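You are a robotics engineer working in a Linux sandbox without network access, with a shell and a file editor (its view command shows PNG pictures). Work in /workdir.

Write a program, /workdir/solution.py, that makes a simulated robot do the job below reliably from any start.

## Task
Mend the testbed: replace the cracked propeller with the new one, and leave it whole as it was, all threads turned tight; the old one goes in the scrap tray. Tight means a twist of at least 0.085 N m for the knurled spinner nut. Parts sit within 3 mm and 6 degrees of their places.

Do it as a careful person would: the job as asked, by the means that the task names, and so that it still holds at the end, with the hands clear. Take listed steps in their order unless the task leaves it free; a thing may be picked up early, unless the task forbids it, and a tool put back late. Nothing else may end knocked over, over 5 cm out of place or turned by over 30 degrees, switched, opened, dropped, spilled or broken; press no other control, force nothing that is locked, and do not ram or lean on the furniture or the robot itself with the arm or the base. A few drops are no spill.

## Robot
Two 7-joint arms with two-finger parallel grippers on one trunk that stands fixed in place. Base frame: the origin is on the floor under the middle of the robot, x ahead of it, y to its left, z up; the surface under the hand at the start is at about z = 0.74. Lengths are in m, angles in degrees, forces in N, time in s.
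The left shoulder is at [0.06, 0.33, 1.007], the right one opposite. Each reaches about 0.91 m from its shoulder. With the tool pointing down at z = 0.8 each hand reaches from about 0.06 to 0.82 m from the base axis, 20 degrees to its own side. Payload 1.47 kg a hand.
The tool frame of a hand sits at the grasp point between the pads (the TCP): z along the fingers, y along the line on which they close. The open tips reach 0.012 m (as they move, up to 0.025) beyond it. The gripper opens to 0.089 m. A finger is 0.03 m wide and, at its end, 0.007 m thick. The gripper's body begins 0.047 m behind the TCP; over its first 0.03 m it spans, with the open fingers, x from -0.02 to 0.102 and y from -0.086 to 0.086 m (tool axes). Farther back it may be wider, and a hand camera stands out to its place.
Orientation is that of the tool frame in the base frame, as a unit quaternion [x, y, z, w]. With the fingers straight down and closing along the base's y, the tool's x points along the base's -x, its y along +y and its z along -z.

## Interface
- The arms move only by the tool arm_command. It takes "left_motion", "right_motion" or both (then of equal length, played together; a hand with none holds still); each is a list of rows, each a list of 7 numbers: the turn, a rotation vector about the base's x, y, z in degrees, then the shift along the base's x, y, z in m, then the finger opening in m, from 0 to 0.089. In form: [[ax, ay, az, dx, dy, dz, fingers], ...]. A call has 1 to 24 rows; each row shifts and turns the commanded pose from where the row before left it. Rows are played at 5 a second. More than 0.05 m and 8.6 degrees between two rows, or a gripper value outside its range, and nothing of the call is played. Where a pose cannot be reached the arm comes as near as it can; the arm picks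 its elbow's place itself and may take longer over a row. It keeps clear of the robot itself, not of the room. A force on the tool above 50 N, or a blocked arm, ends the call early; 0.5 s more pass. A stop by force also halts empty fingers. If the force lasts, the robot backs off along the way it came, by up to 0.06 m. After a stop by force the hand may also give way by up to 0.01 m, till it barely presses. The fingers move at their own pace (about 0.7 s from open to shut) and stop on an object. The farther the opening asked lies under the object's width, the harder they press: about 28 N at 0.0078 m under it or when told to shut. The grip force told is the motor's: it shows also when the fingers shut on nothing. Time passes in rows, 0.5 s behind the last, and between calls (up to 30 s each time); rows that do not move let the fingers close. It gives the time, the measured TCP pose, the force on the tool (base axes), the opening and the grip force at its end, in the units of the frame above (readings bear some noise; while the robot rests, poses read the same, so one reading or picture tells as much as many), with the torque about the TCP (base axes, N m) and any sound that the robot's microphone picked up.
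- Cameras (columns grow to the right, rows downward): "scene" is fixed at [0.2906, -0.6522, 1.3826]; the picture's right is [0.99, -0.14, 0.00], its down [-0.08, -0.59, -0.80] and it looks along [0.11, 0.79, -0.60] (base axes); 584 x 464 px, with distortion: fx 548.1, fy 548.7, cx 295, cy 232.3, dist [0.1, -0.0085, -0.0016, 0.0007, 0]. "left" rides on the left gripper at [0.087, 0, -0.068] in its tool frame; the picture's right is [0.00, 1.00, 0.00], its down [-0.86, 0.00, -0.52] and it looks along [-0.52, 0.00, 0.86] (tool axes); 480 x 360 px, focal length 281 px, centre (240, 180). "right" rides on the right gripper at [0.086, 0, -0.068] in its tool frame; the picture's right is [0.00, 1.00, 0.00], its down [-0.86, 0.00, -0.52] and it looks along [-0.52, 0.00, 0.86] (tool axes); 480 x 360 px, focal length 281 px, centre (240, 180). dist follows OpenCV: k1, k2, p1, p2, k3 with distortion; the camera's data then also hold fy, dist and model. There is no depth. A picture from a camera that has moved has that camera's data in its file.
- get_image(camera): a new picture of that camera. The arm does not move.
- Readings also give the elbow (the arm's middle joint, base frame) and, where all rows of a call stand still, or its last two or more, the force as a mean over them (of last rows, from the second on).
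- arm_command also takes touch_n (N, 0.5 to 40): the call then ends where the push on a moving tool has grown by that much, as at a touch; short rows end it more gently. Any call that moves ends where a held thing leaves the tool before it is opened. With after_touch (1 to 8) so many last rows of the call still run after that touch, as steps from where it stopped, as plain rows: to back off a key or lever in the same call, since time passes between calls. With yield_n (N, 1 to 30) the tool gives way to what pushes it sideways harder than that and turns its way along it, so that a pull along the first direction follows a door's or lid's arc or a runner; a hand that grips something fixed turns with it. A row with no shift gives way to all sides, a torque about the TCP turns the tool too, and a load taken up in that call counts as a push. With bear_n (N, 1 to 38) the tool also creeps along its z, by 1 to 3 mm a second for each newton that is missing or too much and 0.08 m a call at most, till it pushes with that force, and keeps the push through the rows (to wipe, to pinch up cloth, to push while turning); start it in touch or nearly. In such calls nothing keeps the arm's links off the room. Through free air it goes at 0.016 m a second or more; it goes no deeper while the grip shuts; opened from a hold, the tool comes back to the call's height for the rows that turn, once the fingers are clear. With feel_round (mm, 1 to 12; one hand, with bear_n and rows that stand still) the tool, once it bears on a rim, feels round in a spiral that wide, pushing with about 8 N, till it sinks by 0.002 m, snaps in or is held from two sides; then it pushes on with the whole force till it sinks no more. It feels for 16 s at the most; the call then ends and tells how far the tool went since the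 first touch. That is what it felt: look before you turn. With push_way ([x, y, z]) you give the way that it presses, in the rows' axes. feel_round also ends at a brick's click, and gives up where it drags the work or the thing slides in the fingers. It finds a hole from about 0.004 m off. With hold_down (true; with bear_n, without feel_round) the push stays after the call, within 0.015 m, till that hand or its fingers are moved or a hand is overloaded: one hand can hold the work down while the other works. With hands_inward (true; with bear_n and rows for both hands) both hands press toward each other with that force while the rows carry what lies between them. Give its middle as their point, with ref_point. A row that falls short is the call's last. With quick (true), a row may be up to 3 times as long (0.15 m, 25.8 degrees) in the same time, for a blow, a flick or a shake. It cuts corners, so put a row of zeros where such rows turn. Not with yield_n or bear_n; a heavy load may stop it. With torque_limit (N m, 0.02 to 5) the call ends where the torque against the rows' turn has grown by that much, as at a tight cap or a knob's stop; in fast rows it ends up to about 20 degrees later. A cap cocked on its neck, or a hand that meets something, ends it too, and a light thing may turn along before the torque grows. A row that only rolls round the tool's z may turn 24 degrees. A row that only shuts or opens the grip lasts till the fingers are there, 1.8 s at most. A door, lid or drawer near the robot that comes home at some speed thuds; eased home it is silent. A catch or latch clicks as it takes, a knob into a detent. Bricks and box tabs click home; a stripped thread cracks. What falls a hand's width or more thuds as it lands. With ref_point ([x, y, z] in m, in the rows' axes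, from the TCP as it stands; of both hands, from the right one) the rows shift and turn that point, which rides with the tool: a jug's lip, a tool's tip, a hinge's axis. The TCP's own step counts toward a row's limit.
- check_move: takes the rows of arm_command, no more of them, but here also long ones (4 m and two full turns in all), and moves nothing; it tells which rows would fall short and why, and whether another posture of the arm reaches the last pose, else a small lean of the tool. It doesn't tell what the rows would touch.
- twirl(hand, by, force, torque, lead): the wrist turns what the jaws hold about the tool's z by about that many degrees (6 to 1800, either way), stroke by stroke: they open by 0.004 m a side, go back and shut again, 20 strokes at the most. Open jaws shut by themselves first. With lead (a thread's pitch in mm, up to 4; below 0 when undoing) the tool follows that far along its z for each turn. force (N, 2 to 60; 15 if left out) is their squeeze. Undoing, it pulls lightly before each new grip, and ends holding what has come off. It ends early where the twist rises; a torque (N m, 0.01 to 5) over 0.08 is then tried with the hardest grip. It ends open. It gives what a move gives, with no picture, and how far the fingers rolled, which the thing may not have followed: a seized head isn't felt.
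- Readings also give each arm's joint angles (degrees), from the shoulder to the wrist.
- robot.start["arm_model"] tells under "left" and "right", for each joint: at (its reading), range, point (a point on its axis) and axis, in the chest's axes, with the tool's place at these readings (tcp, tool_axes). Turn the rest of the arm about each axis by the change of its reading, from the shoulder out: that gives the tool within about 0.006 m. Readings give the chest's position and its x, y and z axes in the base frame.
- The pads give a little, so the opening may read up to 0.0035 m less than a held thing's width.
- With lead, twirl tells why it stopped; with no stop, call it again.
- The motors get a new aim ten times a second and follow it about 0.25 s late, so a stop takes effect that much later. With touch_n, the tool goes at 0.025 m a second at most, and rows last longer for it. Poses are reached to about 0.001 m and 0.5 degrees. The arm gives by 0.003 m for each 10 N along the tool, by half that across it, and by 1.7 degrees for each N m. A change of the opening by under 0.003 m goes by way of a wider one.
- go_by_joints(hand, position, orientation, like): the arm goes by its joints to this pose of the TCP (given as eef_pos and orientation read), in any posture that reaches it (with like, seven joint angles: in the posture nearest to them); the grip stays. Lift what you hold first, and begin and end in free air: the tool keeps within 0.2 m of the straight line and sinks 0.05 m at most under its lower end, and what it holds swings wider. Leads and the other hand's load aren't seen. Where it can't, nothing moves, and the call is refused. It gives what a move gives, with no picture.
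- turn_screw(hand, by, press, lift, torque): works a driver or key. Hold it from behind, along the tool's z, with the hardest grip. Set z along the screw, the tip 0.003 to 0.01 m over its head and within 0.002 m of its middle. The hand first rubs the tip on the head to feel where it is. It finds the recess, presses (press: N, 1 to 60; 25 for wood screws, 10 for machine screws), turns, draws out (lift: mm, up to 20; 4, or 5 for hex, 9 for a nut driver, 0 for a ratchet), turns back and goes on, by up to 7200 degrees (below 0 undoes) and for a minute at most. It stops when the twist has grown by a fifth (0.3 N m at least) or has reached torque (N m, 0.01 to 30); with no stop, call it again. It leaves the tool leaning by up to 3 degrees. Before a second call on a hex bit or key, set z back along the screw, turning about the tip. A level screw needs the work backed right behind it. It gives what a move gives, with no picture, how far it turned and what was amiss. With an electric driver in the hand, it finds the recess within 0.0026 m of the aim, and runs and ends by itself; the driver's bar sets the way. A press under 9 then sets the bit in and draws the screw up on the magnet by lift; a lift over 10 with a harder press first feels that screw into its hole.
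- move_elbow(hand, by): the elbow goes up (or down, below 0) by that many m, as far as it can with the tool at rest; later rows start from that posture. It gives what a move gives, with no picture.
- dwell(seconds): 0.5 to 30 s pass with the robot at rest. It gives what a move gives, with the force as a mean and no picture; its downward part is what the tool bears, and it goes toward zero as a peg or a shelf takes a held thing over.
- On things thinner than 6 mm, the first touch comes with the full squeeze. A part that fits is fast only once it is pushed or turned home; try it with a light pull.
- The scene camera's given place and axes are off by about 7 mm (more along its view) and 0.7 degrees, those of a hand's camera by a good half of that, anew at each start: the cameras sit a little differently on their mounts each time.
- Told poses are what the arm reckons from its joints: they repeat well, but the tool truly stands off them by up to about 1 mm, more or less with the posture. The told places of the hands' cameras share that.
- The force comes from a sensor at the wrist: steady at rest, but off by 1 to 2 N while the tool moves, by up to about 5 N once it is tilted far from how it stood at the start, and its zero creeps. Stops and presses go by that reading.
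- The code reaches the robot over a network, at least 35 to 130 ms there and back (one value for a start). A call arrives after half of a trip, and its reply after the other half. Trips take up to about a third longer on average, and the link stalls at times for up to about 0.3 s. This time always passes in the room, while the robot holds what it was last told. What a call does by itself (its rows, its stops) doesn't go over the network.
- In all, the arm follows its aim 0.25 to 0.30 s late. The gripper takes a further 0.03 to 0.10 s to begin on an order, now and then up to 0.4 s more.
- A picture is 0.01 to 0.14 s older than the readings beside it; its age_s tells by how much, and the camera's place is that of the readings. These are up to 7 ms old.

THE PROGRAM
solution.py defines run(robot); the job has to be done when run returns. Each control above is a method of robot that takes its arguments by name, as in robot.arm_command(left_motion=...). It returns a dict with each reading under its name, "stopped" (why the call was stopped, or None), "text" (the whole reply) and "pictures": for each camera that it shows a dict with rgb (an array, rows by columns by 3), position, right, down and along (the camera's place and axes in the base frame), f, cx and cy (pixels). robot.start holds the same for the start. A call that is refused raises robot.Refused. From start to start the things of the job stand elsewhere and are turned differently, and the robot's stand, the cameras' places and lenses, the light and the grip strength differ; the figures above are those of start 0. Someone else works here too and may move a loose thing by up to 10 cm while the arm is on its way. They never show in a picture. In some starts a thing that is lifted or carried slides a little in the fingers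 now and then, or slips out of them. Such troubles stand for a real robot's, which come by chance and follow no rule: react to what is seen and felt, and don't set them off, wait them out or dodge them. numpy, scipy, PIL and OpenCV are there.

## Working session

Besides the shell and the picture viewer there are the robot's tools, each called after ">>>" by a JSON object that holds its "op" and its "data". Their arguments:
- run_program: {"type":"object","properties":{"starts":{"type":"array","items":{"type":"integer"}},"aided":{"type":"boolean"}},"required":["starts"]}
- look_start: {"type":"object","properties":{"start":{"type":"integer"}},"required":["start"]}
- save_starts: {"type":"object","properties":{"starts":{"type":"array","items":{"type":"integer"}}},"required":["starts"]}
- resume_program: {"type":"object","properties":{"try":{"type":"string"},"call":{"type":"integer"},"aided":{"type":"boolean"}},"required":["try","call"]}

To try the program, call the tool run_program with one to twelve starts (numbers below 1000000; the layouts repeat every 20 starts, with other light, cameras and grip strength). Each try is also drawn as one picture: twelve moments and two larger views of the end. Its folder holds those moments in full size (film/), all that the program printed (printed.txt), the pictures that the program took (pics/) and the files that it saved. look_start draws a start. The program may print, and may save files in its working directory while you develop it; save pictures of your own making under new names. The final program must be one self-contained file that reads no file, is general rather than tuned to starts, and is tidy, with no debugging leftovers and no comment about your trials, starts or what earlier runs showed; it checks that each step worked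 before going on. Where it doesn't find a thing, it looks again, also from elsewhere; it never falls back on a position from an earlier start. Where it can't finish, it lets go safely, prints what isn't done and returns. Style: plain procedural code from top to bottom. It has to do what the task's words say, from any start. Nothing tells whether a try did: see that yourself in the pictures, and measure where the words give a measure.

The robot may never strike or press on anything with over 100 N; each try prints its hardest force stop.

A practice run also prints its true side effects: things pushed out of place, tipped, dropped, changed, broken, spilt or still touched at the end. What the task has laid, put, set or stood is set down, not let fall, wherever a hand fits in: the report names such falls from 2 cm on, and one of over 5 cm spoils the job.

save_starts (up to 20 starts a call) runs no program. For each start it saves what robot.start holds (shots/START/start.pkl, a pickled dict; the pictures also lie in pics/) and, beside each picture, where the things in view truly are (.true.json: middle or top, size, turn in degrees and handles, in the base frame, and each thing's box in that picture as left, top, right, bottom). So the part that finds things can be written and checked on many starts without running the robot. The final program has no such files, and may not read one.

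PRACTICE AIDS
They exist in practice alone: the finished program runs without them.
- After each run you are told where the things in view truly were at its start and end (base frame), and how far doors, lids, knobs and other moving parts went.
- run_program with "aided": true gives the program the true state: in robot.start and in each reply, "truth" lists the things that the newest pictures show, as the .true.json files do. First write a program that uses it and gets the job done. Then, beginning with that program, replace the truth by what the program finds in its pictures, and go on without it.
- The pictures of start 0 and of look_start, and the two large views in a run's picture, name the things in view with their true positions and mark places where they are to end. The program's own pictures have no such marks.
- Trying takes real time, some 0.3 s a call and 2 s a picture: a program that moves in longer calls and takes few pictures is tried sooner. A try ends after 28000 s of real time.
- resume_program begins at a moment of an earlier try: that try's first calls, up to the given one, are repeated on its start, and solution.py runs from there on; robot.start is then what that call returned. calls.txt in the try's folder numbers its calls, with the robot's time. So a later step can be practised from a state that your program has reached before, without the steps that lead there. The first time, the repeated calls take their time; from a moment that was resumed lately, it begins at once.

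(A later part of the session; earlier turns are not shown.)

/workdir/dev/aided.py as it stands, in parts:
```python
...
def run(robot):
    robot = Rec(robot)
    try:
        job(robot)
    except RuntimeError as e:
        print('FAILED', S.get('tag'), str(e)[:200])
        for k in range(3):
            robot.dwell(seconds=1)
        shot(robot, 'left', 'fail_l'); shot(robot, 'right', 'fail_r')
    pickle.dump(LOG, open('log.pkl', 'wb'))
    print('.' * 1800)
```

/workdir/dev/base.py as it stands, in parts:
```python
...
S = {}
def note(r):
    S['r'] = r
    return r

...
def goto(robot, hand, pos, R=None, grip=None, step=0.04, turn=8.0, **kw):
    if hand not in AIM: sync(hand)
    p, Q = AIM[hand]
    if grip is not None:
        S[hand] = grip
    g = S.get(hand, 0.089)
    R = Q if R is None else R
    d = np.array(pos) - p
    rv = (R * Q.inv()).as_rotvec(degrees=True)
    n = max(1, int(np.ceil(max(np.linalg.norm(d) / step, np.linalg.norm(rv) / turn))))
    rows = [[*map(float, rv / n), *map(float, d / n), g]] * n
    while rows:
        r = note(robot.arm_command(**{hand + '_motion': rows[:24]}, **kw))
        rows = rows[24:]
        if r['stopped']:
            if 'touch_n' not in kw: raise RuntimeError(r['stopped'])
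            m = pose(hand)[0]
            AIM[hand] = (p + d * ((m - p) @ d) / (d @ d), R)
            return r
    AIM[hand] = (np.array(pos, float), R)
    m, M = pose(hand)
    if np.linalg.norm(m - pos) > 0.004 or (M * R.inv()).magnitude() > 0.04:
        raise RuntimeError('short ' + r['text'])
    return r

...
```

```bash
cd /workdir; cut -c1-700 runs/017*/reach.txt
```

```text
{'stopped': None, 'text': 'every row is in reach', 'every row is in reach': '', 'truth': [{'name': 'new propeller', 'centre': [0.327, -0.001, 0.756], 'size': [0.152, 0.021, 0.009], 'yaw': -102.0, 'tilt': 0, 'foot_top_z': [0.752, 0.761]}, {'name': 'thick washer', 'centre': [0.413, 0.2, 0.815], 'size': [0.018, 0.018, 0.008], 'yaw': -90.0, 'tilt': 0, 'foot_top_z': [0.811, 0.819]}, {'name': 'wire guard', 'centre': [0.413, 0.2, 0.833], 'size': [0.188, 0.188, 0.082], 'yaw': -90.0, 'tilt': 0, 'foot_top_z': [0.792, 0.874]}, {'name': 'knurled spinner nut', 'centre': [0.413, 0.2, 0.83], 'size': [0.018, 0.018, 0.022], 'yaw': -90.0, 'tilt': 0, 'foot_top_z': [0.819, 0.841]}, {'name': 'cracked propeller',
left 0 0.05  ok ok ok ok ok ok ok
every row is in reach
left 0 0.15  ok ok ok ok ok ok ok
left 0 0.25  XX ok ok ok ok ok ok
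left 0 0.42  XX ok ok ok ok ok ok
left 60 0.05  ok ok ok ok ok ok ok
left 60 0.15  ok ok ok ok ok ok ok
left 60 0.25  XX ok ok ok ok ok ok
left 60 0.42  XX ok ok ok ok ok ok
left -60 0.05  ok ok ok ok ok ok XX
left -60 0.15  ok ok ok ok ok ok XX
left -60 0.25  XX ok ok ok ok ok XX
left -60 0.42  XX XX XX XX XX XX XX
right -90 -0.25  XX XX ok ok ok ok ok
every row is in reach
right -90 -0.1  ok ok ok ok ok ok ok
right -90 0.0  ok ok ok ok ok ok ok
right -90 0.1  ok ok ok ok ok ok ok
right -90 0.2  ok ok ok ok ok ok XX
right -55 -0.25  XX XX ok ok ok ok ok
right -55 -0.1  ok ok ok ok ok ok ok
right -55 0.0  ok ok ok ok ok ok ok
right -55 0.1  ok ok ok ok ok ok ok
right -55 0.2  XX ok ok ok ok ok XX
right -125 -0.25  XX XX ok ok ok ok ok
right -125 -0.1  ok ok ok ok ok ok ok
right -125 0.0  ok ok ok ok ok ok ok
right -125 0.1  ok ok ok ok ok ok ok
right -125 0.2  ok ok ok ok ok ok XX
right 0 -0.25  XX XX ok ok ok ok ok
every row is in reach
right 0 -0.1  ok ok ok ok ok ok ok
right 0 0.0  ok ok ok ok ok ok ok
right 0 0.1  ok ok ok ok ok ok ok
right 0 0.2  ok ok ok ok ok ok XX
right -180 -0.25  XX XX ok ok ok ok ok
right -180 -0.1  ok ok ok ok ok ok ok
right -180 0.0  ok ok ok ok ok ok ok
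right -180 0.1  ok ok ok ok ok ok ok
right -180 0.2  ok ok ok ok ok ok XX
```

```bash
cd /workdir; python3 - <<'EOF'
import pickle,numpy as np
from scipy.spatial.transform import Rotation as Rot
DOWN=Rot.from_quat([0,1,0,0])
for s in (1,):
  L=pickle.load(open(f'runs/016_start{s}/log.pkl','rb'))
  for n,kw,r,tag in L[3:-5]:
    if 'left_eef_pos' in r:
        print(n[:5],tag,r['left_eef_pos'],round((Rot.from_quat(r['left_orientation'])*DOWN.inv()).as_euler('zyx',degrees=True)[0]),r['left_joint angles'],r['left_elbow'],r.get("left joints allow a turn about the tool's z of"))
EOF
```

```text
arm_c r_survey [0.3829, 0.3499, 1.0003] 0 [72.7, -61.4, -51.4, 135.5, -43.4, 92.4, -140.5] [0.0271, 0.5731, 1.1759] [70.0, -360.0]
arm_c l_survey [0.3331, 0.3493, 0.8501] 0 [63.0, -68.4, -66.9, 159.3, -61.2, 77.6, -136.4] [-0.0169, 0.5879, 1.1339] [40.0, -360.0]
arm_c l_fing89 [0.3332, 0.3494, 0.8505] 0 [62.9, -68.5, -66.8, 159.3, -61.2, 77.6, -136.4] [-0.0179, 0.5881, 1.1339] [40.0, -360.0]
arm_c l_fing30 [0.3829, 0.3499, 0.9605] 0 [72.1, -62.9, -55.8, 140.6, -47.6, 87.9, -139.5] [0.0248, 0.5789, 1.1669] [60.0, -360.0]
arm_c l_fing30 [0.4128, 0.1497, 0.9415] 0 [106.1, -40.0, -67.9, 131.7, -39.3, 71.0, -120.8] [0.155, 0.4829, 1.244] [70.0, -320.0]
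arm_c guard_above [0.4127, 0.1507, 0.9106] 0 [107.3, -39.0, -72.2, 134.8, -41.3, 65.9, -120.4] [0.1588, 0.4789, 1.2451] [70.0, -320.0]
arm_c guard_near [0.4126, 0.1504, 0.8813] 0 [109.8, -37.5, -77.4, 137.0, -43.2, 60.7, -119.8] [0.166, 0.4719, 1.246] [70.0, -320.0]
arm_c guard_open [0.4125, 0.1507, 0.8811] 0 [109.6, -37.6, -77.3, 137.2, -43.3, 60.6, -119.8] [0.1651, 0.4731, 1.246] [70.0, -320.0]
arm_c guard_held [0.4132, 0.1502, 0.9] 0 [108.0, -38.2, -74.0, 135.6, -41.7, 63.7, -120.4] [0.1599, 0.4761, 1.246] [70.0, -320.0]
arm_c guard_held [0.4126, 0.1505, 0.95] 0 [105.2, -40.2, -66.5, 131.1, -38.6, 72.0, -121.2] [0.1521, 0.4841, 1.2442] [70.0, -320.0]
arm_c guard_up [0.3718, 0.3549, 0.9503] 0 [70.0, -65.2, -55.7, 143.4, -48.8, 88.1, -139.5] [0.014, 0.5829, 1.157] [50.0, -360.0]
arm_c guard_up [0.3728, 0.3558, 0.9494] 0 [70.0, -65.1, -56.0, 143.4, -48.9, 87.9, -139.5] [0.014, 0.5829, 1.157] [50.0, -360.0]
arm_c guard_up [0.3729, 0.3553, 0.8401] 0 [70.9, -64.4, -74.0, 152.6, -64.4, 74.3, -136.3] [0.0231, 0.5899, 1.147] [40.0, -350.0]
arm_c guard_up [0.3731, 0.3556, 0.8291] 0 [71.3, -63.9, -76.4, 153.0, -66.2, 72.7, -136.0] [0.0258, 0.5898, 1.1471] [40.0, -350.0]
arm_c guard_up [0.3732, 0.3556, 0.8291] 0 [71.3, -63.9, -76.4, 153.0, -66.2, 72.7, -136.0] [0.0258, 0.5898, 1.1471] [40.0, -350.0]
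arm_c guard_up [0.373, 0.3552, 0.9197] 0 [69.3, -64.9, -59.9, 146.7, -52.2, 83.8, -139.1] [0.013, 0.5839, 1.1551] [50.0, -360.0]
arm_c guard_up [0.413, 0.15, 0.9067] 0 [109.5, -42.0, -73.6, 134.6, -44.4, 67.4, -118.0] [0.1691, 0.488, 1.2351] [70.0, -320.0]
arm_c nut_above [0.4125, 0.1504, 0.8773] 0 [111.5, -41.0, -78.5, 137.0, -46.8, 62.5, -117.3] [0.1748, 0.4829, 1.235] [70.0, -320.0]
arm_c nut_near [0.4123, 0.1497, 0.8462] 0 [115.1, -39.9, -85.0, 138.6, -49.5, 57.5, -116.1] [0.1861, 0.4751, 1.2348] [70.0, -320.0]
arm_c nut_open [0.4127, 0.1503, 0.8465] 0 [115.0, -39.9, -84.9, 138.6, -49.5, 57.5, -116.1] [0.1847, 0.475, 1.235] [70.0, -320.0]
twirl nut_held [0.4131, 0.1503, 0.8482] -60 [29.8, -3.0, -2.8, 141.9, -0.3, 41.2, 147.1] [0.093, 0.3139, 1.302] None
twirl nut_held [0.4129, 0.1506, 0.8498] -61 [14.0, -3.4, 12.9, 142.0, 1.4, 41.3, 145.0] [0.0899, 0.3101, 1.303] None
twirl nut_held [0.4129, 0.1505, 0.8552] -51 [11.3, -4.3, 15.7, 141.9, 1.5, 42.1, 155.0] [0.0848, 0.31, 1.303] None
arm_c nut_held [0.4128, 0.1505, 0.8744] -51 [11.4, -6.7, 15.6, 140.6, 2.2, 45.6, 154.4] [0.0729, 0.3131, 1.304] [330.0, -20.0]
arm_c nut_held [0.4124, 0.15, 0.874] 0 [-55.8, -35.5, 78.6, 137.7, 42.0, 58.4, 175.4] [0.012, 0.167, 1.2512] [360.0, -10.0]
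arm_c nut_up [0.2781, 0.1892, 0.8751] 0 [-24.5, -62.2, 56.0, 161.0, 49.9, 73.6, 172.1] [-0.1448, 0.1891, 1.1701] [360.0, -10.0]
arm_c nut_up [0.2769, 0.1909, 0.8209] 0 [-25.8, -56.3, 67.1, 164.9, 59.1, 63.2, 170.2] [-0.1279, 0.185, 1.1872] [360.0, 0.0]
```

```bash
cd /workdir; python3 - <<'EOF'
s=open('dev/base.py').read()
s=s.replace("""    rv = (R * Q.inv()).as_rotvec(degrees=True)
    n =""","""    rv = (R * Q.inv()).as_rotvec(degrees=True)
    sign = 1 if hand == 'left' else -1
    j7 = S['r'][hand + '_joint angles'][6] + sign * rv[2]
    if abs(j7 + 30) > 180:
        a = rv[2] - sign * 360 * np.sign(j7 + 30)
        k = int(np.ceil(abs(a) / 20))
        note(robot.arm_command(**{hand + '_motion': [[0, 0, float(a / k), 0, 0, 0, g]] * k}))
        Q = Rot.from_euler('z', a, degrees=True) * Q
        rv = (R * Q.inv()).as_rotvec(degrees=True)
    n =""")
s=s.replace("S = {}\n","S = {}\nimport builtins\ndef print(*a):\n    with open('out.txt', 'a') as f: builtins.print(*a, file=f)\n")
open('dev/base.py','w').write(s)
s=open('dev/aided.py').read()
s=s.replace("    print('.' * 1800)\n","")
s=s.replace("str(e)[:200]","[l for l in str(e).split('\\n') if not l.startswith(('left_', 'right_', 'chest'))]")
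open('dev/aided.py','w').write(s)
EOF
cat dev/base.py dev/aided.py > solution.py
```

```text
(no output)
```

>>> {"op": "run_program", "data": {"starts": [1,3,7,8,12,18], "aided": true}}

```text
start 1: the program ran to its end; ended at 513 s after 159 calls; force stops 0; side effects: none; picture: runs/018_start1/film.png
truly, at the start (base frame, m): new propeller middle [0.262, 0.008, 0.756], turned -65.0 degrees; thick washer middle [0.413, 0.15, 0.815], turned -90.0 degrees; wire guard middle [0.413, 0.15, 0.833], turned -90.0 degrees; knurled spinner nut middle [0.413, 0.15, 0.83], turned -90.0 degrees; cracked propeller middle [0.413, 0.15, 0.806], turned -90.0 degrees; scrap top [0.452, -0.017, 0.744], turned 163.0 degrees; scrap tray middle [0.452, -0.017, 0.751], turned 163.0 degrees; testbed leaflet middle [0.699, 0.056, 0.873], turned -82.0 degrees; propeller block middle [0.262, 0.008, 0.748], turned -65.0 degrees
truly, at the end (base frame, m): new propeller middle [0.413, 0.15, 0.806], turned -90.0 degrees; thick washer middle [0.413, 0.15, 0.815], turned -90.0 degrees; wire guard middle [0.413, 0.15, 0.833], turned -90.0 degrees; knurled spinner nut middle [0.413, 0.15, 0.83], turned 112.0 degrees; cracked propeller middle [0.452, -0.016, 0.748], turned -17.0 degrees; scrap top [0.452, -0.018, 0.744], turned 163.0 degrees; motor carton middle [0.338, -0.29, 0.75], turned -84.0 degrees; teal mailer left inner wall middle [0.349, -0.399, 0.741], turned to -0.0 degrees (shut 90.0, open 0.0); teal mailer left wall top middle [0.349, -0.432, 0.741], turned to -0.0 degrees (shut 90.0, open 0.0); teal mailer left outer wall middle [0.349, -0.466, 0.741], turned to -0.0 degrees (shut 90.0, open 0.0); teal mailer left front ear middle [0.271,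 -0.479, 0.741], turned to -0.0 degrees (shut 90.0, open 0.0); teal mailer left back ear middle [0.426, -0.479, 0.741], turned to 0.0 degrees (shut 90.0, open 0.0); teal mailer left lid wing middle [0.506, -0.486, 0.741], turned to 0.0 degrees (shut 90.0, open 0.0); teal mailer middle [0.349, -0.58, 0.741], turned -90.0 degrees; teal mailer front wall middle [0.269, -0.58, 0.741], turned to 0.0 degrees (shut 90.0, open 0.0); teal mailer back wall middle [0.428, -0.58, 0.741], turned to -0.0 degrees (shut 90.0, open 0.0)
truly, parts that move: teal mailer left inner wall turns from 90 (shut) to 0 (open) degrees: -0 at the start, -0 to -0 on the way, -0 at the end; teal mailer left wall top turns from 90 (shut) to 0 (open) degrees: -0 at the start, -0 to -0 on the way, -0 at the end; teal mailer left outer wall turns from 90 (shut) to 0 (open) degrees: -0 at the start, -0 to -0 on the way, -0 at the end; teal mailer left back ear turns from 90 (shut) to 0 (open) degrees: 0 at the start, 0 to 0 on the way, 0 at the end; teal mailer left front ear turns from 90 (shut) to 0 (open) degrees: -0 at the start, -0 to -0 on the way, -0 at the end; teal mailer left lid wing turns from 90 (shut) to 0 (open) degrees: 0 at the start, 0 to 0 on the way, 0 at the end; teal mailer front wall turns from 90 (shut) to 0 (open) degrees: 0 at the start, 0 to 0 on the way, 0 at the end; teal mailer back wall turns from 90 (shut) to 0 (open) degrees: -0 at the start, -0 to -0 on the way, -0 at the end

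start 3: the program ran to its end; ended at 494 s after 161 calls; force stops 0; side effects: none; picture: runs/018_start3/film.png
truly, at the start (base frame, m): new propeller middle [0.327, -0.001, 0.756], turned -102.0 degrees; thick washer middle [0.413, 0.2, 0.815], turned -90.0 degrees; wire guard middle [0.413, 0.2, 0.833], turned -90.0 degrees; knurled spinner nut middle [0.413, 0.2, 0.83], turned -90.0 degrees; cracked propeller middle [0.413, 0.2, 0.806], turned -90.0 degrees; scrap top [0.448, -0.03, 0.744], turned -90.0 degrees; scrap tray middle [0.448, -0.03, 0.751], turned -90.0 degrees; propeller block middle [0.327, -0.001, 0.748], turned -102.0 degrees; testbed leaflet middle [0.696, 0.223, 0.873], turned -70.0 degrees; motor carton middle [0.338, -0.24, 0.75], turned -84.0 degrees
truly, at the end (base frame, m): new propeller middle [0.413, 0.2, 0.806], turned -90.0 degrees; thick washer middle [0.413, 0.2, 0.815], turned -90.0 degrees; wire guard middle [0.413, 0.2, 0.833], turned -90.0 degrees; knurled spinner nut middle [0.413, 0.2, 0.83], turned 112.0 degrees; cracked propeller middle [0.447, -0.029, 0.748], turned -94.0 degrees; scrap top [0.448, -0.03, 0.744], turned -90.0 degrees; teal mailer left inner wall middle [0.349, -0.349, 0.741], turned to -0.0 degrees (shut 90.0, open 0.0); teal mailer left wall top middle [0.349, -0.382, 0.741], turned to -0.0 degrees (shut 90.0, open 0.0); teal mailer left outer wall middle [0.349, -0.416, 0.741], turned to -0.0 degrees (shut 90.0, open 0.0); teal mailer left front ear middle [0.271, -0.429, 0.741], turned to -0.0 degrees (shut 90.0, open 0.0); motor carton middle [0.338, -0.24, 0.75], turned -84.0 degrees; teal mailer left back ear middle [0.427, -0.429, 0.741], turned to 0.0 degrees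 (shut 90.0, open 0.0); teal mailer middle [0.349, -0.53, 0.741], turned -90.0 degrees; teal mailer front wall middle [0.27, -0.53, 0.741], turned to 0.0 degrees (shut 90.0, open 0.0); teal mailer left lid wing middle [0.506, -0.436, 0.741], turned to 0.0 degrees (shut 90.0, open 0.0); teal mailer back wall middle [0.428, -0.53, 0.741], turned to -0.0 degrees (shut 90.0, open 0.0)
truly, parts that move: teal mailer left inner wall turns from 90 (shut) to 0 (open) degrees: -0 at the start, -0 to -0 on the way, -0 at the end; teal mailer left wall top turns from 90 (shut) to 0 (open) degrees: -0 at the start, -0 to -0 on the way, -0 at the end; teal mailer left outer wall turns from 90 (shut) to 0 (open) degrees: -0 at the start, -0 to -0 on the way, -0 at the end; teal mailer left back ear turns from 90 (shut) to 0 (open) degrees: 0 at the start, 0 to 0 on the way, 0 at the end; teal mailer left front ear turns from 90 (shut) to 0 (open) degrees: -0 at the start, -0 to -0 on the way, -0 at the end; teal mailer left lid wing turns from 90 (shut) to 0 (open) degrees: 0 at the start, 0 to 0 on the way, 0 at the end; teal mailer front wall turns from 90 (shut) to 0 (open) degrees: 0 at the start, 0 to 0 on the way, 0 at the end; teal mailer back wall turns from 90 (shut) to 0 (open) degrees: -0 at the start, -0 to -0 on the way, -0 at the end

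start 7: the program ran to its end; ended at 501 s after 160 calls; force stops 0; side effects: none; picture: runs/018_start7/film.png
truly, at the start (base frame, m): new propeller middle [0.257, -0.208, 0.756], turned -98.0 degrees; thick washer middle [0.413, 0.0, 0.815], turned -90.0 degrees; wire guard middle [0.413, 0.0, 0.833], turned -90.0 degrees; knurled spinner nut middle [0.413, 0.0, 0.83], turned -90.0 degrees; cracked propeller middle [0.413, 0.0, 0.806], turned -90.0 degrees; scrap top [0.404, -0.219, 0.744], turned -99.0 degrees; scrap tray middle [0.404, -0.219, 0.751], turned -99.0 degrees; propeller block middle [0.257, -0.208, 0.748], turned -98.0 degrees
truly, at the end (base frame, m): new propeller middle [0.413, 0.0, 0.806], turned 26.0 degrees; thick washer middle [0.413, 0.0, 0.815], turned -9.0 degrees; wire guard middle [0.412, 0.0, 0.833], turned -90.0 degrees; knurled spinner nut middle [0.413, 0.0, 0.83], turned 115.0 degrees; cracked propeller middle [0.405, -0.219, 0.748], turned -99.0 degrees; scrap top [0.404, -0.219, 0.744], turned -99.0 degrees; motor carton middle [0.338, -0.44, 0.75], turned -84.0 degrees; scrap tray middle [0.404, -0.219, 0.751], turned -99.0 degrees; propeller block middle [0.257, -0.208, 0.748], turned -98.0 degrees; teal mailer left inner wall middle [0.349, -0.549, 0.741], turned to -0.0 degrees (shut 90.0, open 0.0); teal mailer left wall top middle [0.349, -0.582, 0.741], turned to -0.0 degrees (shut 90.0, open 0.0); teal mailer left outer wall middle [0.349, -0.616, 0.741], turned to -0.0 degrees (shut 90.0, open 0.0); teal mailer left front ear middle [0.271, -0.629, 0.741], turned to -0.0 degrees (shut 90.0, open 0.0); teal mailer left back ear middle [0.426, -0.629, 0.741], turned to 0.0 degrees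 (shut 90.0, open 0.0); teal mailer left lid wing middle [0.506, -0.636, 0.741], turned to 0.0 degrees (shut 90.0, open 0.0)
truly, parts that move: teal mailer left inner wall turns from 90 (shut) to 0 (open) degrees: -0 at the start, -0 to -0 on the way, -0 at the end; teal mailer left wall top turns from 90 (shut) to 0 (open) degrees: -0 at the start, -0 to -0 on the way, -0 at the end; teal mailer left outer wall turns from 90 (shut) to 0 (open) degrees: -0 at the start, -0 to -0 on the way, -0 at the end; teal mailer left front ear turns from 90 (shut) to 0 (open) degrees: -0 at the start, -0 to -0 on the way, -0 at the end; teal mailer left back ear turns from 90 (shut) to 0 (open) degrees: 0 at the start, 0 to 0 on the way, 0 at the end; teal mailer left lid wing turns from 90 (shut) to 0 (open) degrees: 0 at the start, 0 to 0 on the way, 0 at the end

start 8: the program ran to its end; ended at 474 s after 159 calls; force stops 0; side effects: none; picture: runs/018_start8/film.png
truly, at the start (base frame, m): new propeller middle [0.356, -0.112, 0.756], turned -74.0 degrees; thick washer middle [0.413, 0.1, 0.815], turned -90.0 degrees; wire guard middle [0.413, 0.1, 0.833], turned -90.0 degrees; knurled spinner nut middle [0.413, 0.1, 0.83], turned -90.0 degrees; cracked propeller middle [0.413, 0.1, 0.806], turned -90.0 degrees; scrap top [0.448, -0.13, 0.744], turned -90.0 degrees; scrap tray middle [0.448, -0.13, 0.751], turned -90.0 degrees; propeller block middle [0.356, -0.112, 0.748], turned -74.0 degrees; motor carton middle [0.338, -0.34, 0.75], turned -84.0 degrees; testbed leaflet middle [0.728, 0.108, 0.873], turned -79.0 degrees
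truly, at the end (base frame, m): new propeller middle [0.412, 0.1, 0.806], turned -90.0 degrees; thick washer middle [0.413, 0.1, 0.815], turned -90.0 degrees; wire guard middle [0.413, 0.1, 0.833], turned -90.0 degrees; knurled spinner nut middle [0.413, 0.1, 0.83], turned 66.0 degrees; cracked propeller middle [0.448, -0.13, 0.748], turned -90.0 degrees; scrap top [0.448, -0.13, 0.744], turned -90.0 degrees; motor carton middle [0.338, -0.34, 0.75], turned -84.0 degrees; teal mailer left inner wall middle [0.349, -0.449, 0.741], turned to -0.0 degrees (shut 90.0, open 0.0); teal mailer left wall top middle [0.349, -0.482, 0.741], turned to -0.0 degrees (shut 90.0, open 0.0); blue plug middle [0.365, 0.537, 0.746], turned -180.0 degrees; teal mailer left outer wall middle [0.349, -0.516, 0.741], turned to -0.0 degrees (shut 90.0, open 0.0); teal mailer left front ear middle [0.271, -0.529, 0.741], turned to -0.0 degrees (shut 90.0, open 0.0); green plug middle [0.31, 0.57, 0.746], turned -180.0 degrees; teal mailer left back ear middle [0.427, -0.529, 0.741], turned to 0.0 degrees (shut 90.0, open 0.0); yellow plug middle [0.475, 0.52, 0.746], turned -180.0 degrees; red plug middle [0.42, 0.582, 0.746], turned -180.0 degrees
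truly, parts that move: teal mailer left inner wall turns from 90 (shut) to 0 (open) degrees: -0 at the start, -0 to -0 on the way, -0 at the end; teal mailer left wall top turns from 90 (shut) to 0 (open) degrees: -0 at the start, -0 to -0 on the way, -0 at the end; teal mailer left outer wall turns from 90 (shut) to 0 (open) degrees: -0 at the start, -0 to -0 on the way, -0 at the end; teal mailer left back ear turns from 90 (shut) to 0 (open) degrees: 0 at the start, 0 to 0 on the way, 0 at the end; teal mailer left lid wing turns from 90 (shut) to 0 (open) degrees: 0 at the start, 0 to 0 on the way, 0 at the end; teal mailer back wall turns from 90 (shut) to 0 (open) degrees: -0 at the start, -0 to -0 on the way, -0 at the end; teal mailer left front ear turns from 90 (shut) to 0 (open) degrees: -0 at the start, -0 to -0 on the way, -0 at the end

start 12: the program ran to its end; ended at 494 s after 163 calls; force stops 0; side effects: none; picture: runs/018_start12/film.png
truly, at the start (base frame, m): new propeller middle [0.36, -0.041, 0.756], turned -82.0 degrees; thick washer middle [0.513, 0.05, 0.815], turned -90.0 degrees; wire guard middle [0.513, 0.05, 0.833], turned -90.0 degrees; knurled spinner nut middle [0.513, 0.05, 0.83], turned -90.0 degrees; cracked propeller middle [0.513, 0.05, 0.806], turned -90.0 degrees; scrap top [0.548, -0.18, 0.744], turned -90.0 degrees; propeller block middle [0.36, -0.041, 0.748], turned -82.0 degrees; scrap tray middle [0.548, -0.18, 0.751], turned -90.0 degrees
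truly, at the end (base frame, m): new propeller middle [0.513, 0.05, 0.806], turned -90.0 degrees; thick washer middle [0.513, 0.05, 0.815], turned -90.0 degrees; wire guard middle [0.513, 0.05, 0.833], turned -90.0 degrees; knurled spinner nut middle [0.513, 0.05, 0.83], turned 65.0 degrees; cracked propeller middle [0.548, -0.18, 0.748], turned -91.0 degrees; scrap top [0.548, -0.18, 0.744], turned -90.0 degrees; motor carton middle [0.438, -0.39, 0.75], turned -84.0 degrees; teal mailer left inner wall middle [0.449, -0.499, 0.741], turned to -0.0 degrees (shut 90.0, open 0.0); teal mailer left wall top middle [0.449, -0.532, 0.741], turned to -0.0 degrees (shut 90.0, open 0.0); teal mailer left front ear middle [0.371, -0.579, 0.741], turned to -0.0 degrees (shut 90.0, open 0.0); teal mailer left outer wall middle [0.449, -0.566, 0.741], turned to -0.0 degrees (shut 90.0, open 0.0); scrap tray middle [0.548, -0.18, 0.751], turned -90.0 degrees; teal mailer left back ear middle [0.526, -0.579, 0.741], turned to 0.0 degrees (shut 90.0, open 0.0); propeller block middle [0.361, -0.041, 0.748], turned -82.0 degrees; teal mailer front wall middle [0.369, -0.68, 0.741], turned to 0.0 degrees (shut 90.0, open 0.0)
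truly, parts that move: teal mailer left inner wall turns from 90 (shut) to 0 (open) degrees: -0 at the start, -0 to -0 on the way, -0 at the end; teal mailer left wall top turns from 90 (shut) to 0 (open) degrees: -0 at the start, -0 to -0 on the way, -0 at the end; teal mailer left front ear turns from 90 (shut) to 0 (open) degrees: -0 at the start, -0 to -0 on the way, -0 at the end; teal mailer left outer wall turns from 90 (shut) to 0 (open) degrees: -0 at the start, -0 to -0 on the way, -0 at the end; teal mailer left back ear turns from 90 (shut) to 0 (open) degrees: 0 at the start, 0 to 0 on the way, 0 at the end; teal mailer front wall turns from 90 (shut) to 0 (open) degrees: 0 at the start, 0 to 0 on the way, 0 at the end; teal mailer left lid wing turns from 90 (shut) to 0 (open) degrees: 0 at the start, 0 to 0 on the way, 0 at the end

start 18: the program ran to its end; ended at 490 s after 158 calls; force stops 0; side effects: none; picture: runs/018_start18/film.png
truly, at the start (base frame, m): new propeller middle [0.454, -0.136, 0.756], turned -121.0 degrees; thick washer middle [0.563, 0.1, 0.815], turned -90.0 degrees; wire guard middle [0.563, 0.1, 0.833], turned -90.0 degrees; knurled spinner nut middle [0.563, 0.1, 0.83], turned -90.0 degrees; cracked propeller middle [0.563, 0.1, 0.806], turned -90.0 degrees; scrap top [0.598, -0.13, 0.744], turned -90.0 degrees; propeller block middle [0.454, -0.136, 0.748], turned -121.0 degrees; scrap tray middle [0.598, -0.13, 0.751], turned -90.0 degrees; motor carton middle [0.488, -0.34, 0.75], turned -84.0 degrees
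truly, at the end (base frame, m): new propeller middle [0.563, 0.1, 0.806], turned -90.0 degrees; thick washer middle [0.563, 0.1, 0.815], turned -90.0 degrees; wire guard middle [0.563, 0.101, 0.833], turned -90.0 degrees; knurled spinner nut middle [0.563, 0.1, 0.83], turned 112.0 degrees; cracked propeller middle [0.598, -0.13, 0.748], turned -90.0 degrees; scrap top [0.598, -0.13, 0.744], turned -90.0 degrees; motor carton middle [0.488, -0.34, 0.75], turned -84.0 degrees; teal mailer left inner wall middle [0.499, -0.449, 0.741], turned to -0.0 degrees (shut 90.0, open 0.0); teal mailer left front ear middle [0.421, -0.529, 0.741], turned to -0.0 degrees (shut 90.0, open 0.0); teal mailer left wall top middle [0.499, -0.482, 0.741], turned to -0.0 degrees (shut 90.0, open 0.0); teal mailer left outer wall middle [0.499, -0.516, 0.741], turned to -0.0 degrees (shut 90.0, open 0.0); propeller block middle [0.454, -0.136, 0.748], turned -121.0 degrees; teal mailer front wall middle [0.42, -0.63, 0.741], turned to 0.0 degrees (shut 90.0, open 0.0); teal mailer left back ear middle [0.577, -0.529, 0.741], turned to 0.0 degrees (shut 90.0, open 0.0); teal mailer middle [0.499, -0.63, 0.741], turned -90.0 degrees
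truly, parts that move: teal mailer left inner wall turns from 90 (shut) to 0 (open) degrees: -0 at the start, -0 to -0 on the way, -0 at the end; teal mailer left front ear turns from 90 (shut) to 0 (open) degrees: -0 at the start, -0 to -0 on the way, -0 at the end; teal mailer left wall top turns from 90 (shut) to 0 (open) degrees: -0 at the start, -0 to -0 on the way, -0 at the end; teal mailer left outer wall turns from 90 (shut) to 0 (open) degrees: -0 at the start, -0 to -0 on the way, -0 at the end; teal mailer front wall turns from 90 (shut) to 0 (open) degrees: 0 at the start, 0 to 0 on the way, 0 at the end; teal mailer left back ear turns from 90 (shut) to 0 (open) degrees: 0 at the start, 0 to 0 on the way, 0 at the end; teal mailer left lid wing turns from 90 (shut) to 0 (open) degrees: 0 at the start, 0 to 0 on the way, 0 at the end
```

```bash
cd /workdir
cut -c1-210 runs/018_start7/out.txt | tail -14; python3 - <<'EOF'
import pickle,numpy as np
L=pickle.load(open('runs/018_start7/log.pkl','rb'))
on=False
for n,kw,r,tag in L:
    if tag=='nut2_held': on=True
    if tag=='guard2_above': break
    if on: print(n[:5],tag,[(t['name'][-6:],t['centre'],t['yaw']) for t in r['truth'] if t['name'] in ('new propeller','thick washer','knurled spinner nut')])
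EOF
for s in 1 3 8 12 18; do echo == $s; grep -E "^(up|over|down|MOVED|FAIL|  feel|nut touch|seated)" runs/018_start$s/out.txt | cut -c1-75 | awk '{printf "%s | ", $0}' | sed 's/tilt 0 //g; s/ w 0\.[0-9]* [0-9.]* / /g' | cut -c1-1200; echo; done
```

```text
over 267.5 [ 0.3  0.1 22.3] yaw 0.0 tilt 1 w 0.0143 22.3
seated 274.0 [ 0.2 -0.6 21.4] yaw 0.0 tilt 1 w 0.0143 21.8
washer2 held 285.3 [-0.7 -0.4 22.5] yaw 89.8 tilt 0 w 0.018 19.2
over 287.6 [-0.8  0.6 22.6] yaw 89.9 tilt 0 w 0.018 19.7
  feel t 298.1 [0.4114, -0.0002, 0.8372] F [0.6, -0.4, 0.8] T [0.01, 0.03, 0.0] w 0.018 19.3 ['the left tool went since the first touch: [-0.0012, 0.0002, -0.0001]', 'stopped in row 2 (left hand): it sank and b
nut2 held 304.9 [ 0.3 -0.3 16.3] yaw -67.1 tilt 0 w 0.0167 17.2
over 307.7 [ 0.4  0.  12.9] yaw -67.9 tilt 0 w 0.0167 17.2
nut touch t 311.0 [0.4134, -0.0001, 0.8479] F [-0.1, -0.4, 0.1] T [0.03, 0.03, 0.0] w 0.0167 16.8 ['stopped in row 9 (left hand): touch']
  feel t 317.6 [0.4131, -0.0001, 0.8478] F [0.4, -0.8, 0.4] T [0.06, -0.01, -0.02] w 0.0167 16.8 ['the left tool went since the first touch: [-0.0003, 0.0, -0.0001]', 'stopped in row 2 (left hand): it sank and 
tw t 385.1 [0.4134, 0.0002, 0.8453] F [-0.3, -0.2, 0.1] T [0.04, -0.03, -0.01] w 0.0258 0.1 ['fingers rolled: 1090.0', 'strokes: 7']
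tw t 460.9 [0.4131, 0.0003, 0.8436] F [-0.3, -0.4, 0.0] T [0.07, -0.02, 0.0] w 0.0258 0.1 ['fingers rolled: 1018.0', 'strokes: 8', 'stopped: the twist at the wrist rose to the torque asked for']
guard2 held 469.8 [-0.3  0.1 47.9] yaw -89.8 tilt 0 w 0.0241 21.7
over 474.3 [ 0.4  0.4 48.2] yaw -89.9 tilt 0 w 0.0241 21.9
  feel t 495.5 [0.4114, 0.0002, 0.8803] F [3.8, -2.0, 2.9] T [0.11, -0.03, -0.04] w 0.0241 22.2 ['the left tool went since the first touch: [-0.0014, 0.0007, -0.0006]']
get_i nut2_held [('peller', [0.413, 0.0, 0.806], -89.0), ('washer', [0.412, 0.0, 0.815], -90.0), ('er nut', [0.277, 0.04, 0.751], 113.0)]
arm_c nut2_held [('peller', [0.413, 0.0, 0.806], -89.0), ('washer', [0.412, 0.0, 0.815], -90.0), ('er nut', [0.277, 0.04, 0.853], 112.0)]
arm_c nut2_held [('peller', [0.413, 0.0, 0.806], -89.0), ('washer', [0.412, 0.0, 0.815], -90.0), ('er nut', [0.413, 0.0, 0.847], 112.0)]
get_i nut_over [('peller', [0.413, 0.0, 0.806], -89.0), ('washer', [0.412, 0.0, 0.815], -90.0), ('er nut', [0.413, 0.0, 0.847], 112.0)]
arm_c nut_over [('peller', [0.413, 0.0, 0.806], -89.0), ('washer', [0.412, 0.0, 0.815], -90.0), ('er nut', [0.413, 0.0, 0.845], 112.0)]
arm_c nut_over [('peller', [0.413, 0.0, 0.806], -89.0), ('washer', [0.412, 0.0, 0.815], -90.0), ('er nut', [0.413, 0.0, 0.835], 112.0)]
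arm_c nut_over [('peller', [0.413, 0.0, 0.806], -89.0), ('washer', [0.412, 0.0, 0.815], -90.0), ('er nut', [0.413, 0.0, 0.835], 113.0)]
twirl nut_over [('peller', [0.413, 0.0, 0.806], -89.0), ('washer', [0.412, 0.0, 0.815], -90.0), ('er nut', [0.413, 0.0, 0.833], 102.0)]
twirl nut_over [('peller', [0.413, 0.0, 0.806], 26.0), ('washer', [0.413, 0.0, 0.815], -9.0), ('er nut', [0.413, 0.0, 0.83], 115.0)]
arm_c nut_over [('peller', [0.413, 0.0, 0.806], 26.0), ('washer', [0.413, 0.0, 0.815], -9.0), ('er nut', [0.413, 0.0, 0.83], 115.0)]
arm_c nut_over [('peller', [0.413, 0.0, 0.806], 26.0), ('washer', [0.413, 0.0, 0.815], -9.0), ('er nut', [0.413, 0.0, 0.83], 115.0)]
get_i nut_on [('peller', [0.413, 0.0, 0.806], 26.0), ('washer', [0.413, 0.0, 0.815], -9.0), ('er nut', [0.413, 0.0, 0.83], 115.0)]
arm_c nut_on [('peller', [0.413, 0.0, 0.806], 26.0), ('washer', [0.413, 0.0, 0.815], -9.0), ('er nut', [0.413, 0.0, 0.83], 115.0)]
arm_c nut_on [('peller', [0.413, 0.0, 0.806], 26.0), ('washer', [0.413, 0.0, 0.815], -9.0), ('er nut', [0.413, 0.0, 0.83], 115.0)]
== 1
up 18.3 [-0.7 -0.7 48.1] yaw 89.9 | down 26.9 [-0.7 -0.3 48.3] yaw 89.9 | up 219.0 [ 0.6 -0.  16.7] yaw -68.1 tilt 1 | down 224.3 [ 0.4 -0.3 17.1] yaw -68.0 | up 234.0 [ 0.1 -0.7 22.9] yaw -90.0 | down 239.0 [ 0.5 -0.2 22.5] yaw -90.0 | up 256.2 [-0.1 -0.6 21.7] yaw 0.2 | down 263.1 [ 0.1  0.4 16. ] yaw 0.1 | up 273.9 [ 0.3 -0.4 21.6] yaw -1.2 | over 276.8 [-0.2 -0.5 22.4] yaw -0.7 | seated 283.8 [-0.  -0.6 21. ] yaw -0.6 | over 297.9 [-1.4  0.4 22.9] yaw -90.0 | over 312.6 [-1.3  0.2 16. ] yaw -68.1 | nut touch t 315.5 [0.412, 0.1501, 0.8512] F [0.1, 0.1, 0.2] T [0.01, -0.02, |   feel t 322.6 [0.4118, 0.1501, 0.8508] F [-0.4, 0.5, 0.9] T [0.01, -0.05,  | over 503.6 [ 0.4  0.1 47.9] yaw -89.9 | 

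== 3
up 16.6 [ 0.9 -0.  48.3] yaw -90.0 | down 23.3 [ 1.4 -0.4 47.6] yaw -90.0 | up 214.6 [ 0.2  0.1 15.6] yaw -68.2 tilt 1 | down 220.2 [ 0.   0.2 15.1] yaw -68.1 | up 230.7 [-0.1  1.2 22.9] yaw 89.9 | down 235.4 [ 0.5  1.2 22.4] yaw 89.9 | up 252.2 [-0.1  0.4 22.2] yaw -0.1 | down 258.0 [ 0.8  0.8 20.2] yaw -4.1 | up 267.9 [-0.1 -0.4 21.1] yaw 0.0 | over 270.7 [-1.1  0.5 21.1] yaw -0.2 |   feel t 278.3 [0.4124, 0.2009, 0.8278] F [0.0, -0.6, 0.4] T [0.1, -0.01, 0 | seated 278.3 [-1.   0.6 20.8] yaw -0.2 | over 292.5 [-0.3  0.6 23. ] yaw 89.9 |   feel t 298.9 [0.4121, 0.1992, 0.8379] F [0.1, -0.1, 0.4] T [0.02, 0.02, 0 | over 308.7 [ 0.2  0.5 16.7] yaw -68.1 | nut touch t 311.4 [0.4129, 0.1995, 0.8517] F [-0.2, -0.3, 0.2] T [0.02, 0.0 |   feel t 317.6 [0.4128, 0.1995, 0.8515] F [0.8, 0.0, 0.5] T [0.01, -0.03, 0 | over 485.9 [-0.6  0.7 48. ] yaw 89.9 | 

== 8
up 17.9 [-0.1  0.  47.5] yaw 89.9 | down 24.4 [-0.8  0.3 48.2] yaw -90.0 | up 213.4 [ 0.2  0.  14.9] yaw 67.0 | down 218.7 [ 0.7 -0.1 14.7] yaw 67.2 | up 227.5 [-0.9  0.2 21.9] yaw -89.9 | down 232.2 [-1.1 -0.3 22.5] yaw -89.8 | up 250.4 [-1.1  0.3 22.3] yaw -0.2 | down 256.1 [-0.7  0.1 22.4] yaw -0.2 | up 265.5 [-0.2  0.  21.7] yaw -1.0 | over 268.1 [-0.5  0.6 22.4] yaw -1.1 | seated 274.7 [-1.  -0.3 21.2] yaw -1.1 | over 288.2 [-0.9  0.2 23.4] yaw -89.8 | over 301.8 [-1.3 -0.2 16.5] yaw 67.1 | nut touch t 304.6 [0.4115, 0.1001, 0.8514] F [0.4, 0.5, 0.0] T [-0.03, -0.0 |   feel t 308.8 [0.4114, 0.1003, 0.8512] F [0.2, -0.5, -0.3] T [-0.04, -0.02 | over 463.9 [ 1.2 -0.2 47.3] yaw 89.8 |   feel t 470.0 [0.4138, 0.1005, 0.8802] F [-0.5, 0.7, 0.9] T [-0.1, 0.03, 0 | 

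== 12
up 20.2 [ 0.3 -0.4 48.1] yaw -90.0 | down 27.5 [ 1.  -0.6 47.8] yaw -90.0 | up 215.6 [-0.5 -0.1 17.5] yaw 67.0 | down 221.0 [ 0.2 -0.2 17.9] yaw 67.1 | up 230.9 [ 0.1 -0.2 23. ] yaw -89.9 | down 236.0 [ 0.8 -0.  22.5] yaw -89.9 | up 254.4 [-0.1  0.5 21.4] yaw -1.0 | down 260.4 [-0.6 -0.3 21. ] yaw -0.8 | up 272.8 [-0.2  0.9 21.1] yaw 0.1 | over 275.7 [-0.2  0.3 21.9] yaw -0.2 | seated 282.8 [ 0.2  0.2 21.2] yaw -0.2 | over 297.3 [ 0.5 -0.3 23. ] yaw -89.9 | MOVED late knurled spinner nut [0.378 0.09  0.751] [0.351 0.149 0.751] | over 317.3 [ 0.1  0.3 15.8] yaw 66.1 | nut touch t 320.2 [0.5131, 0.05, 0.8517] F [0.5, -0.5, 0.6] T [0.14, 0.04,  |   feel t 325.8 [0.5131, 0.0502, 0.8515] F [-0.2, -0.8, 0.4] T [0.1, 0.08, 0 | over 484.0 [-0.2  0.5 48.1] yaw 90.0 | 

== 18
up 18.4 [ 0.   1.  48.5] yaw -90.0 | down 25.2 [ 0.3  1.6 49. ] yaw 90.0 | up 218.0 [-0.8  0.9 15.1] yaw -68.1 tilt 1 | down 223.5 [-1.   0.9 15.4] yaw -68.1 | up 232.7 [ 0.2  1.4 22.7] yaw 89.9 | down 237.5 [ 0.2  0.6 23. ] yaw 89.9 | up 257.0 [-0.8  0.3 21.9] yaw 0.0 | down 262.9 [-1.1  0.2 21.7] yaw 0.0 | up 272.6 [-1.1  0.7 21.7] yaw -0.3 | over 275.9 [-1.4  0.4 22.5] yaw -0.2 | seated 282.6 [-1.  -0.1 21.5] yaw -0.2 | over 298.9 [-0.6  1.3 23.9] yaw 90.0 | over 313.1 [-0.4  0.5 15.8] yaw -68.1 | nut touch t 315.9 [0.5628, 0.0992, 0.8511] F [0.5, 0.2, 0.1] T [0.01, 0.06, |   feel t 320.5 [0.5624, 0.0993, 0.8509] F [1.2, -0.8, -0.1] T [0.03, 0.01,  | over 480.4 [-0.6  0.6 47.8] yaw 89.8 | 
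```

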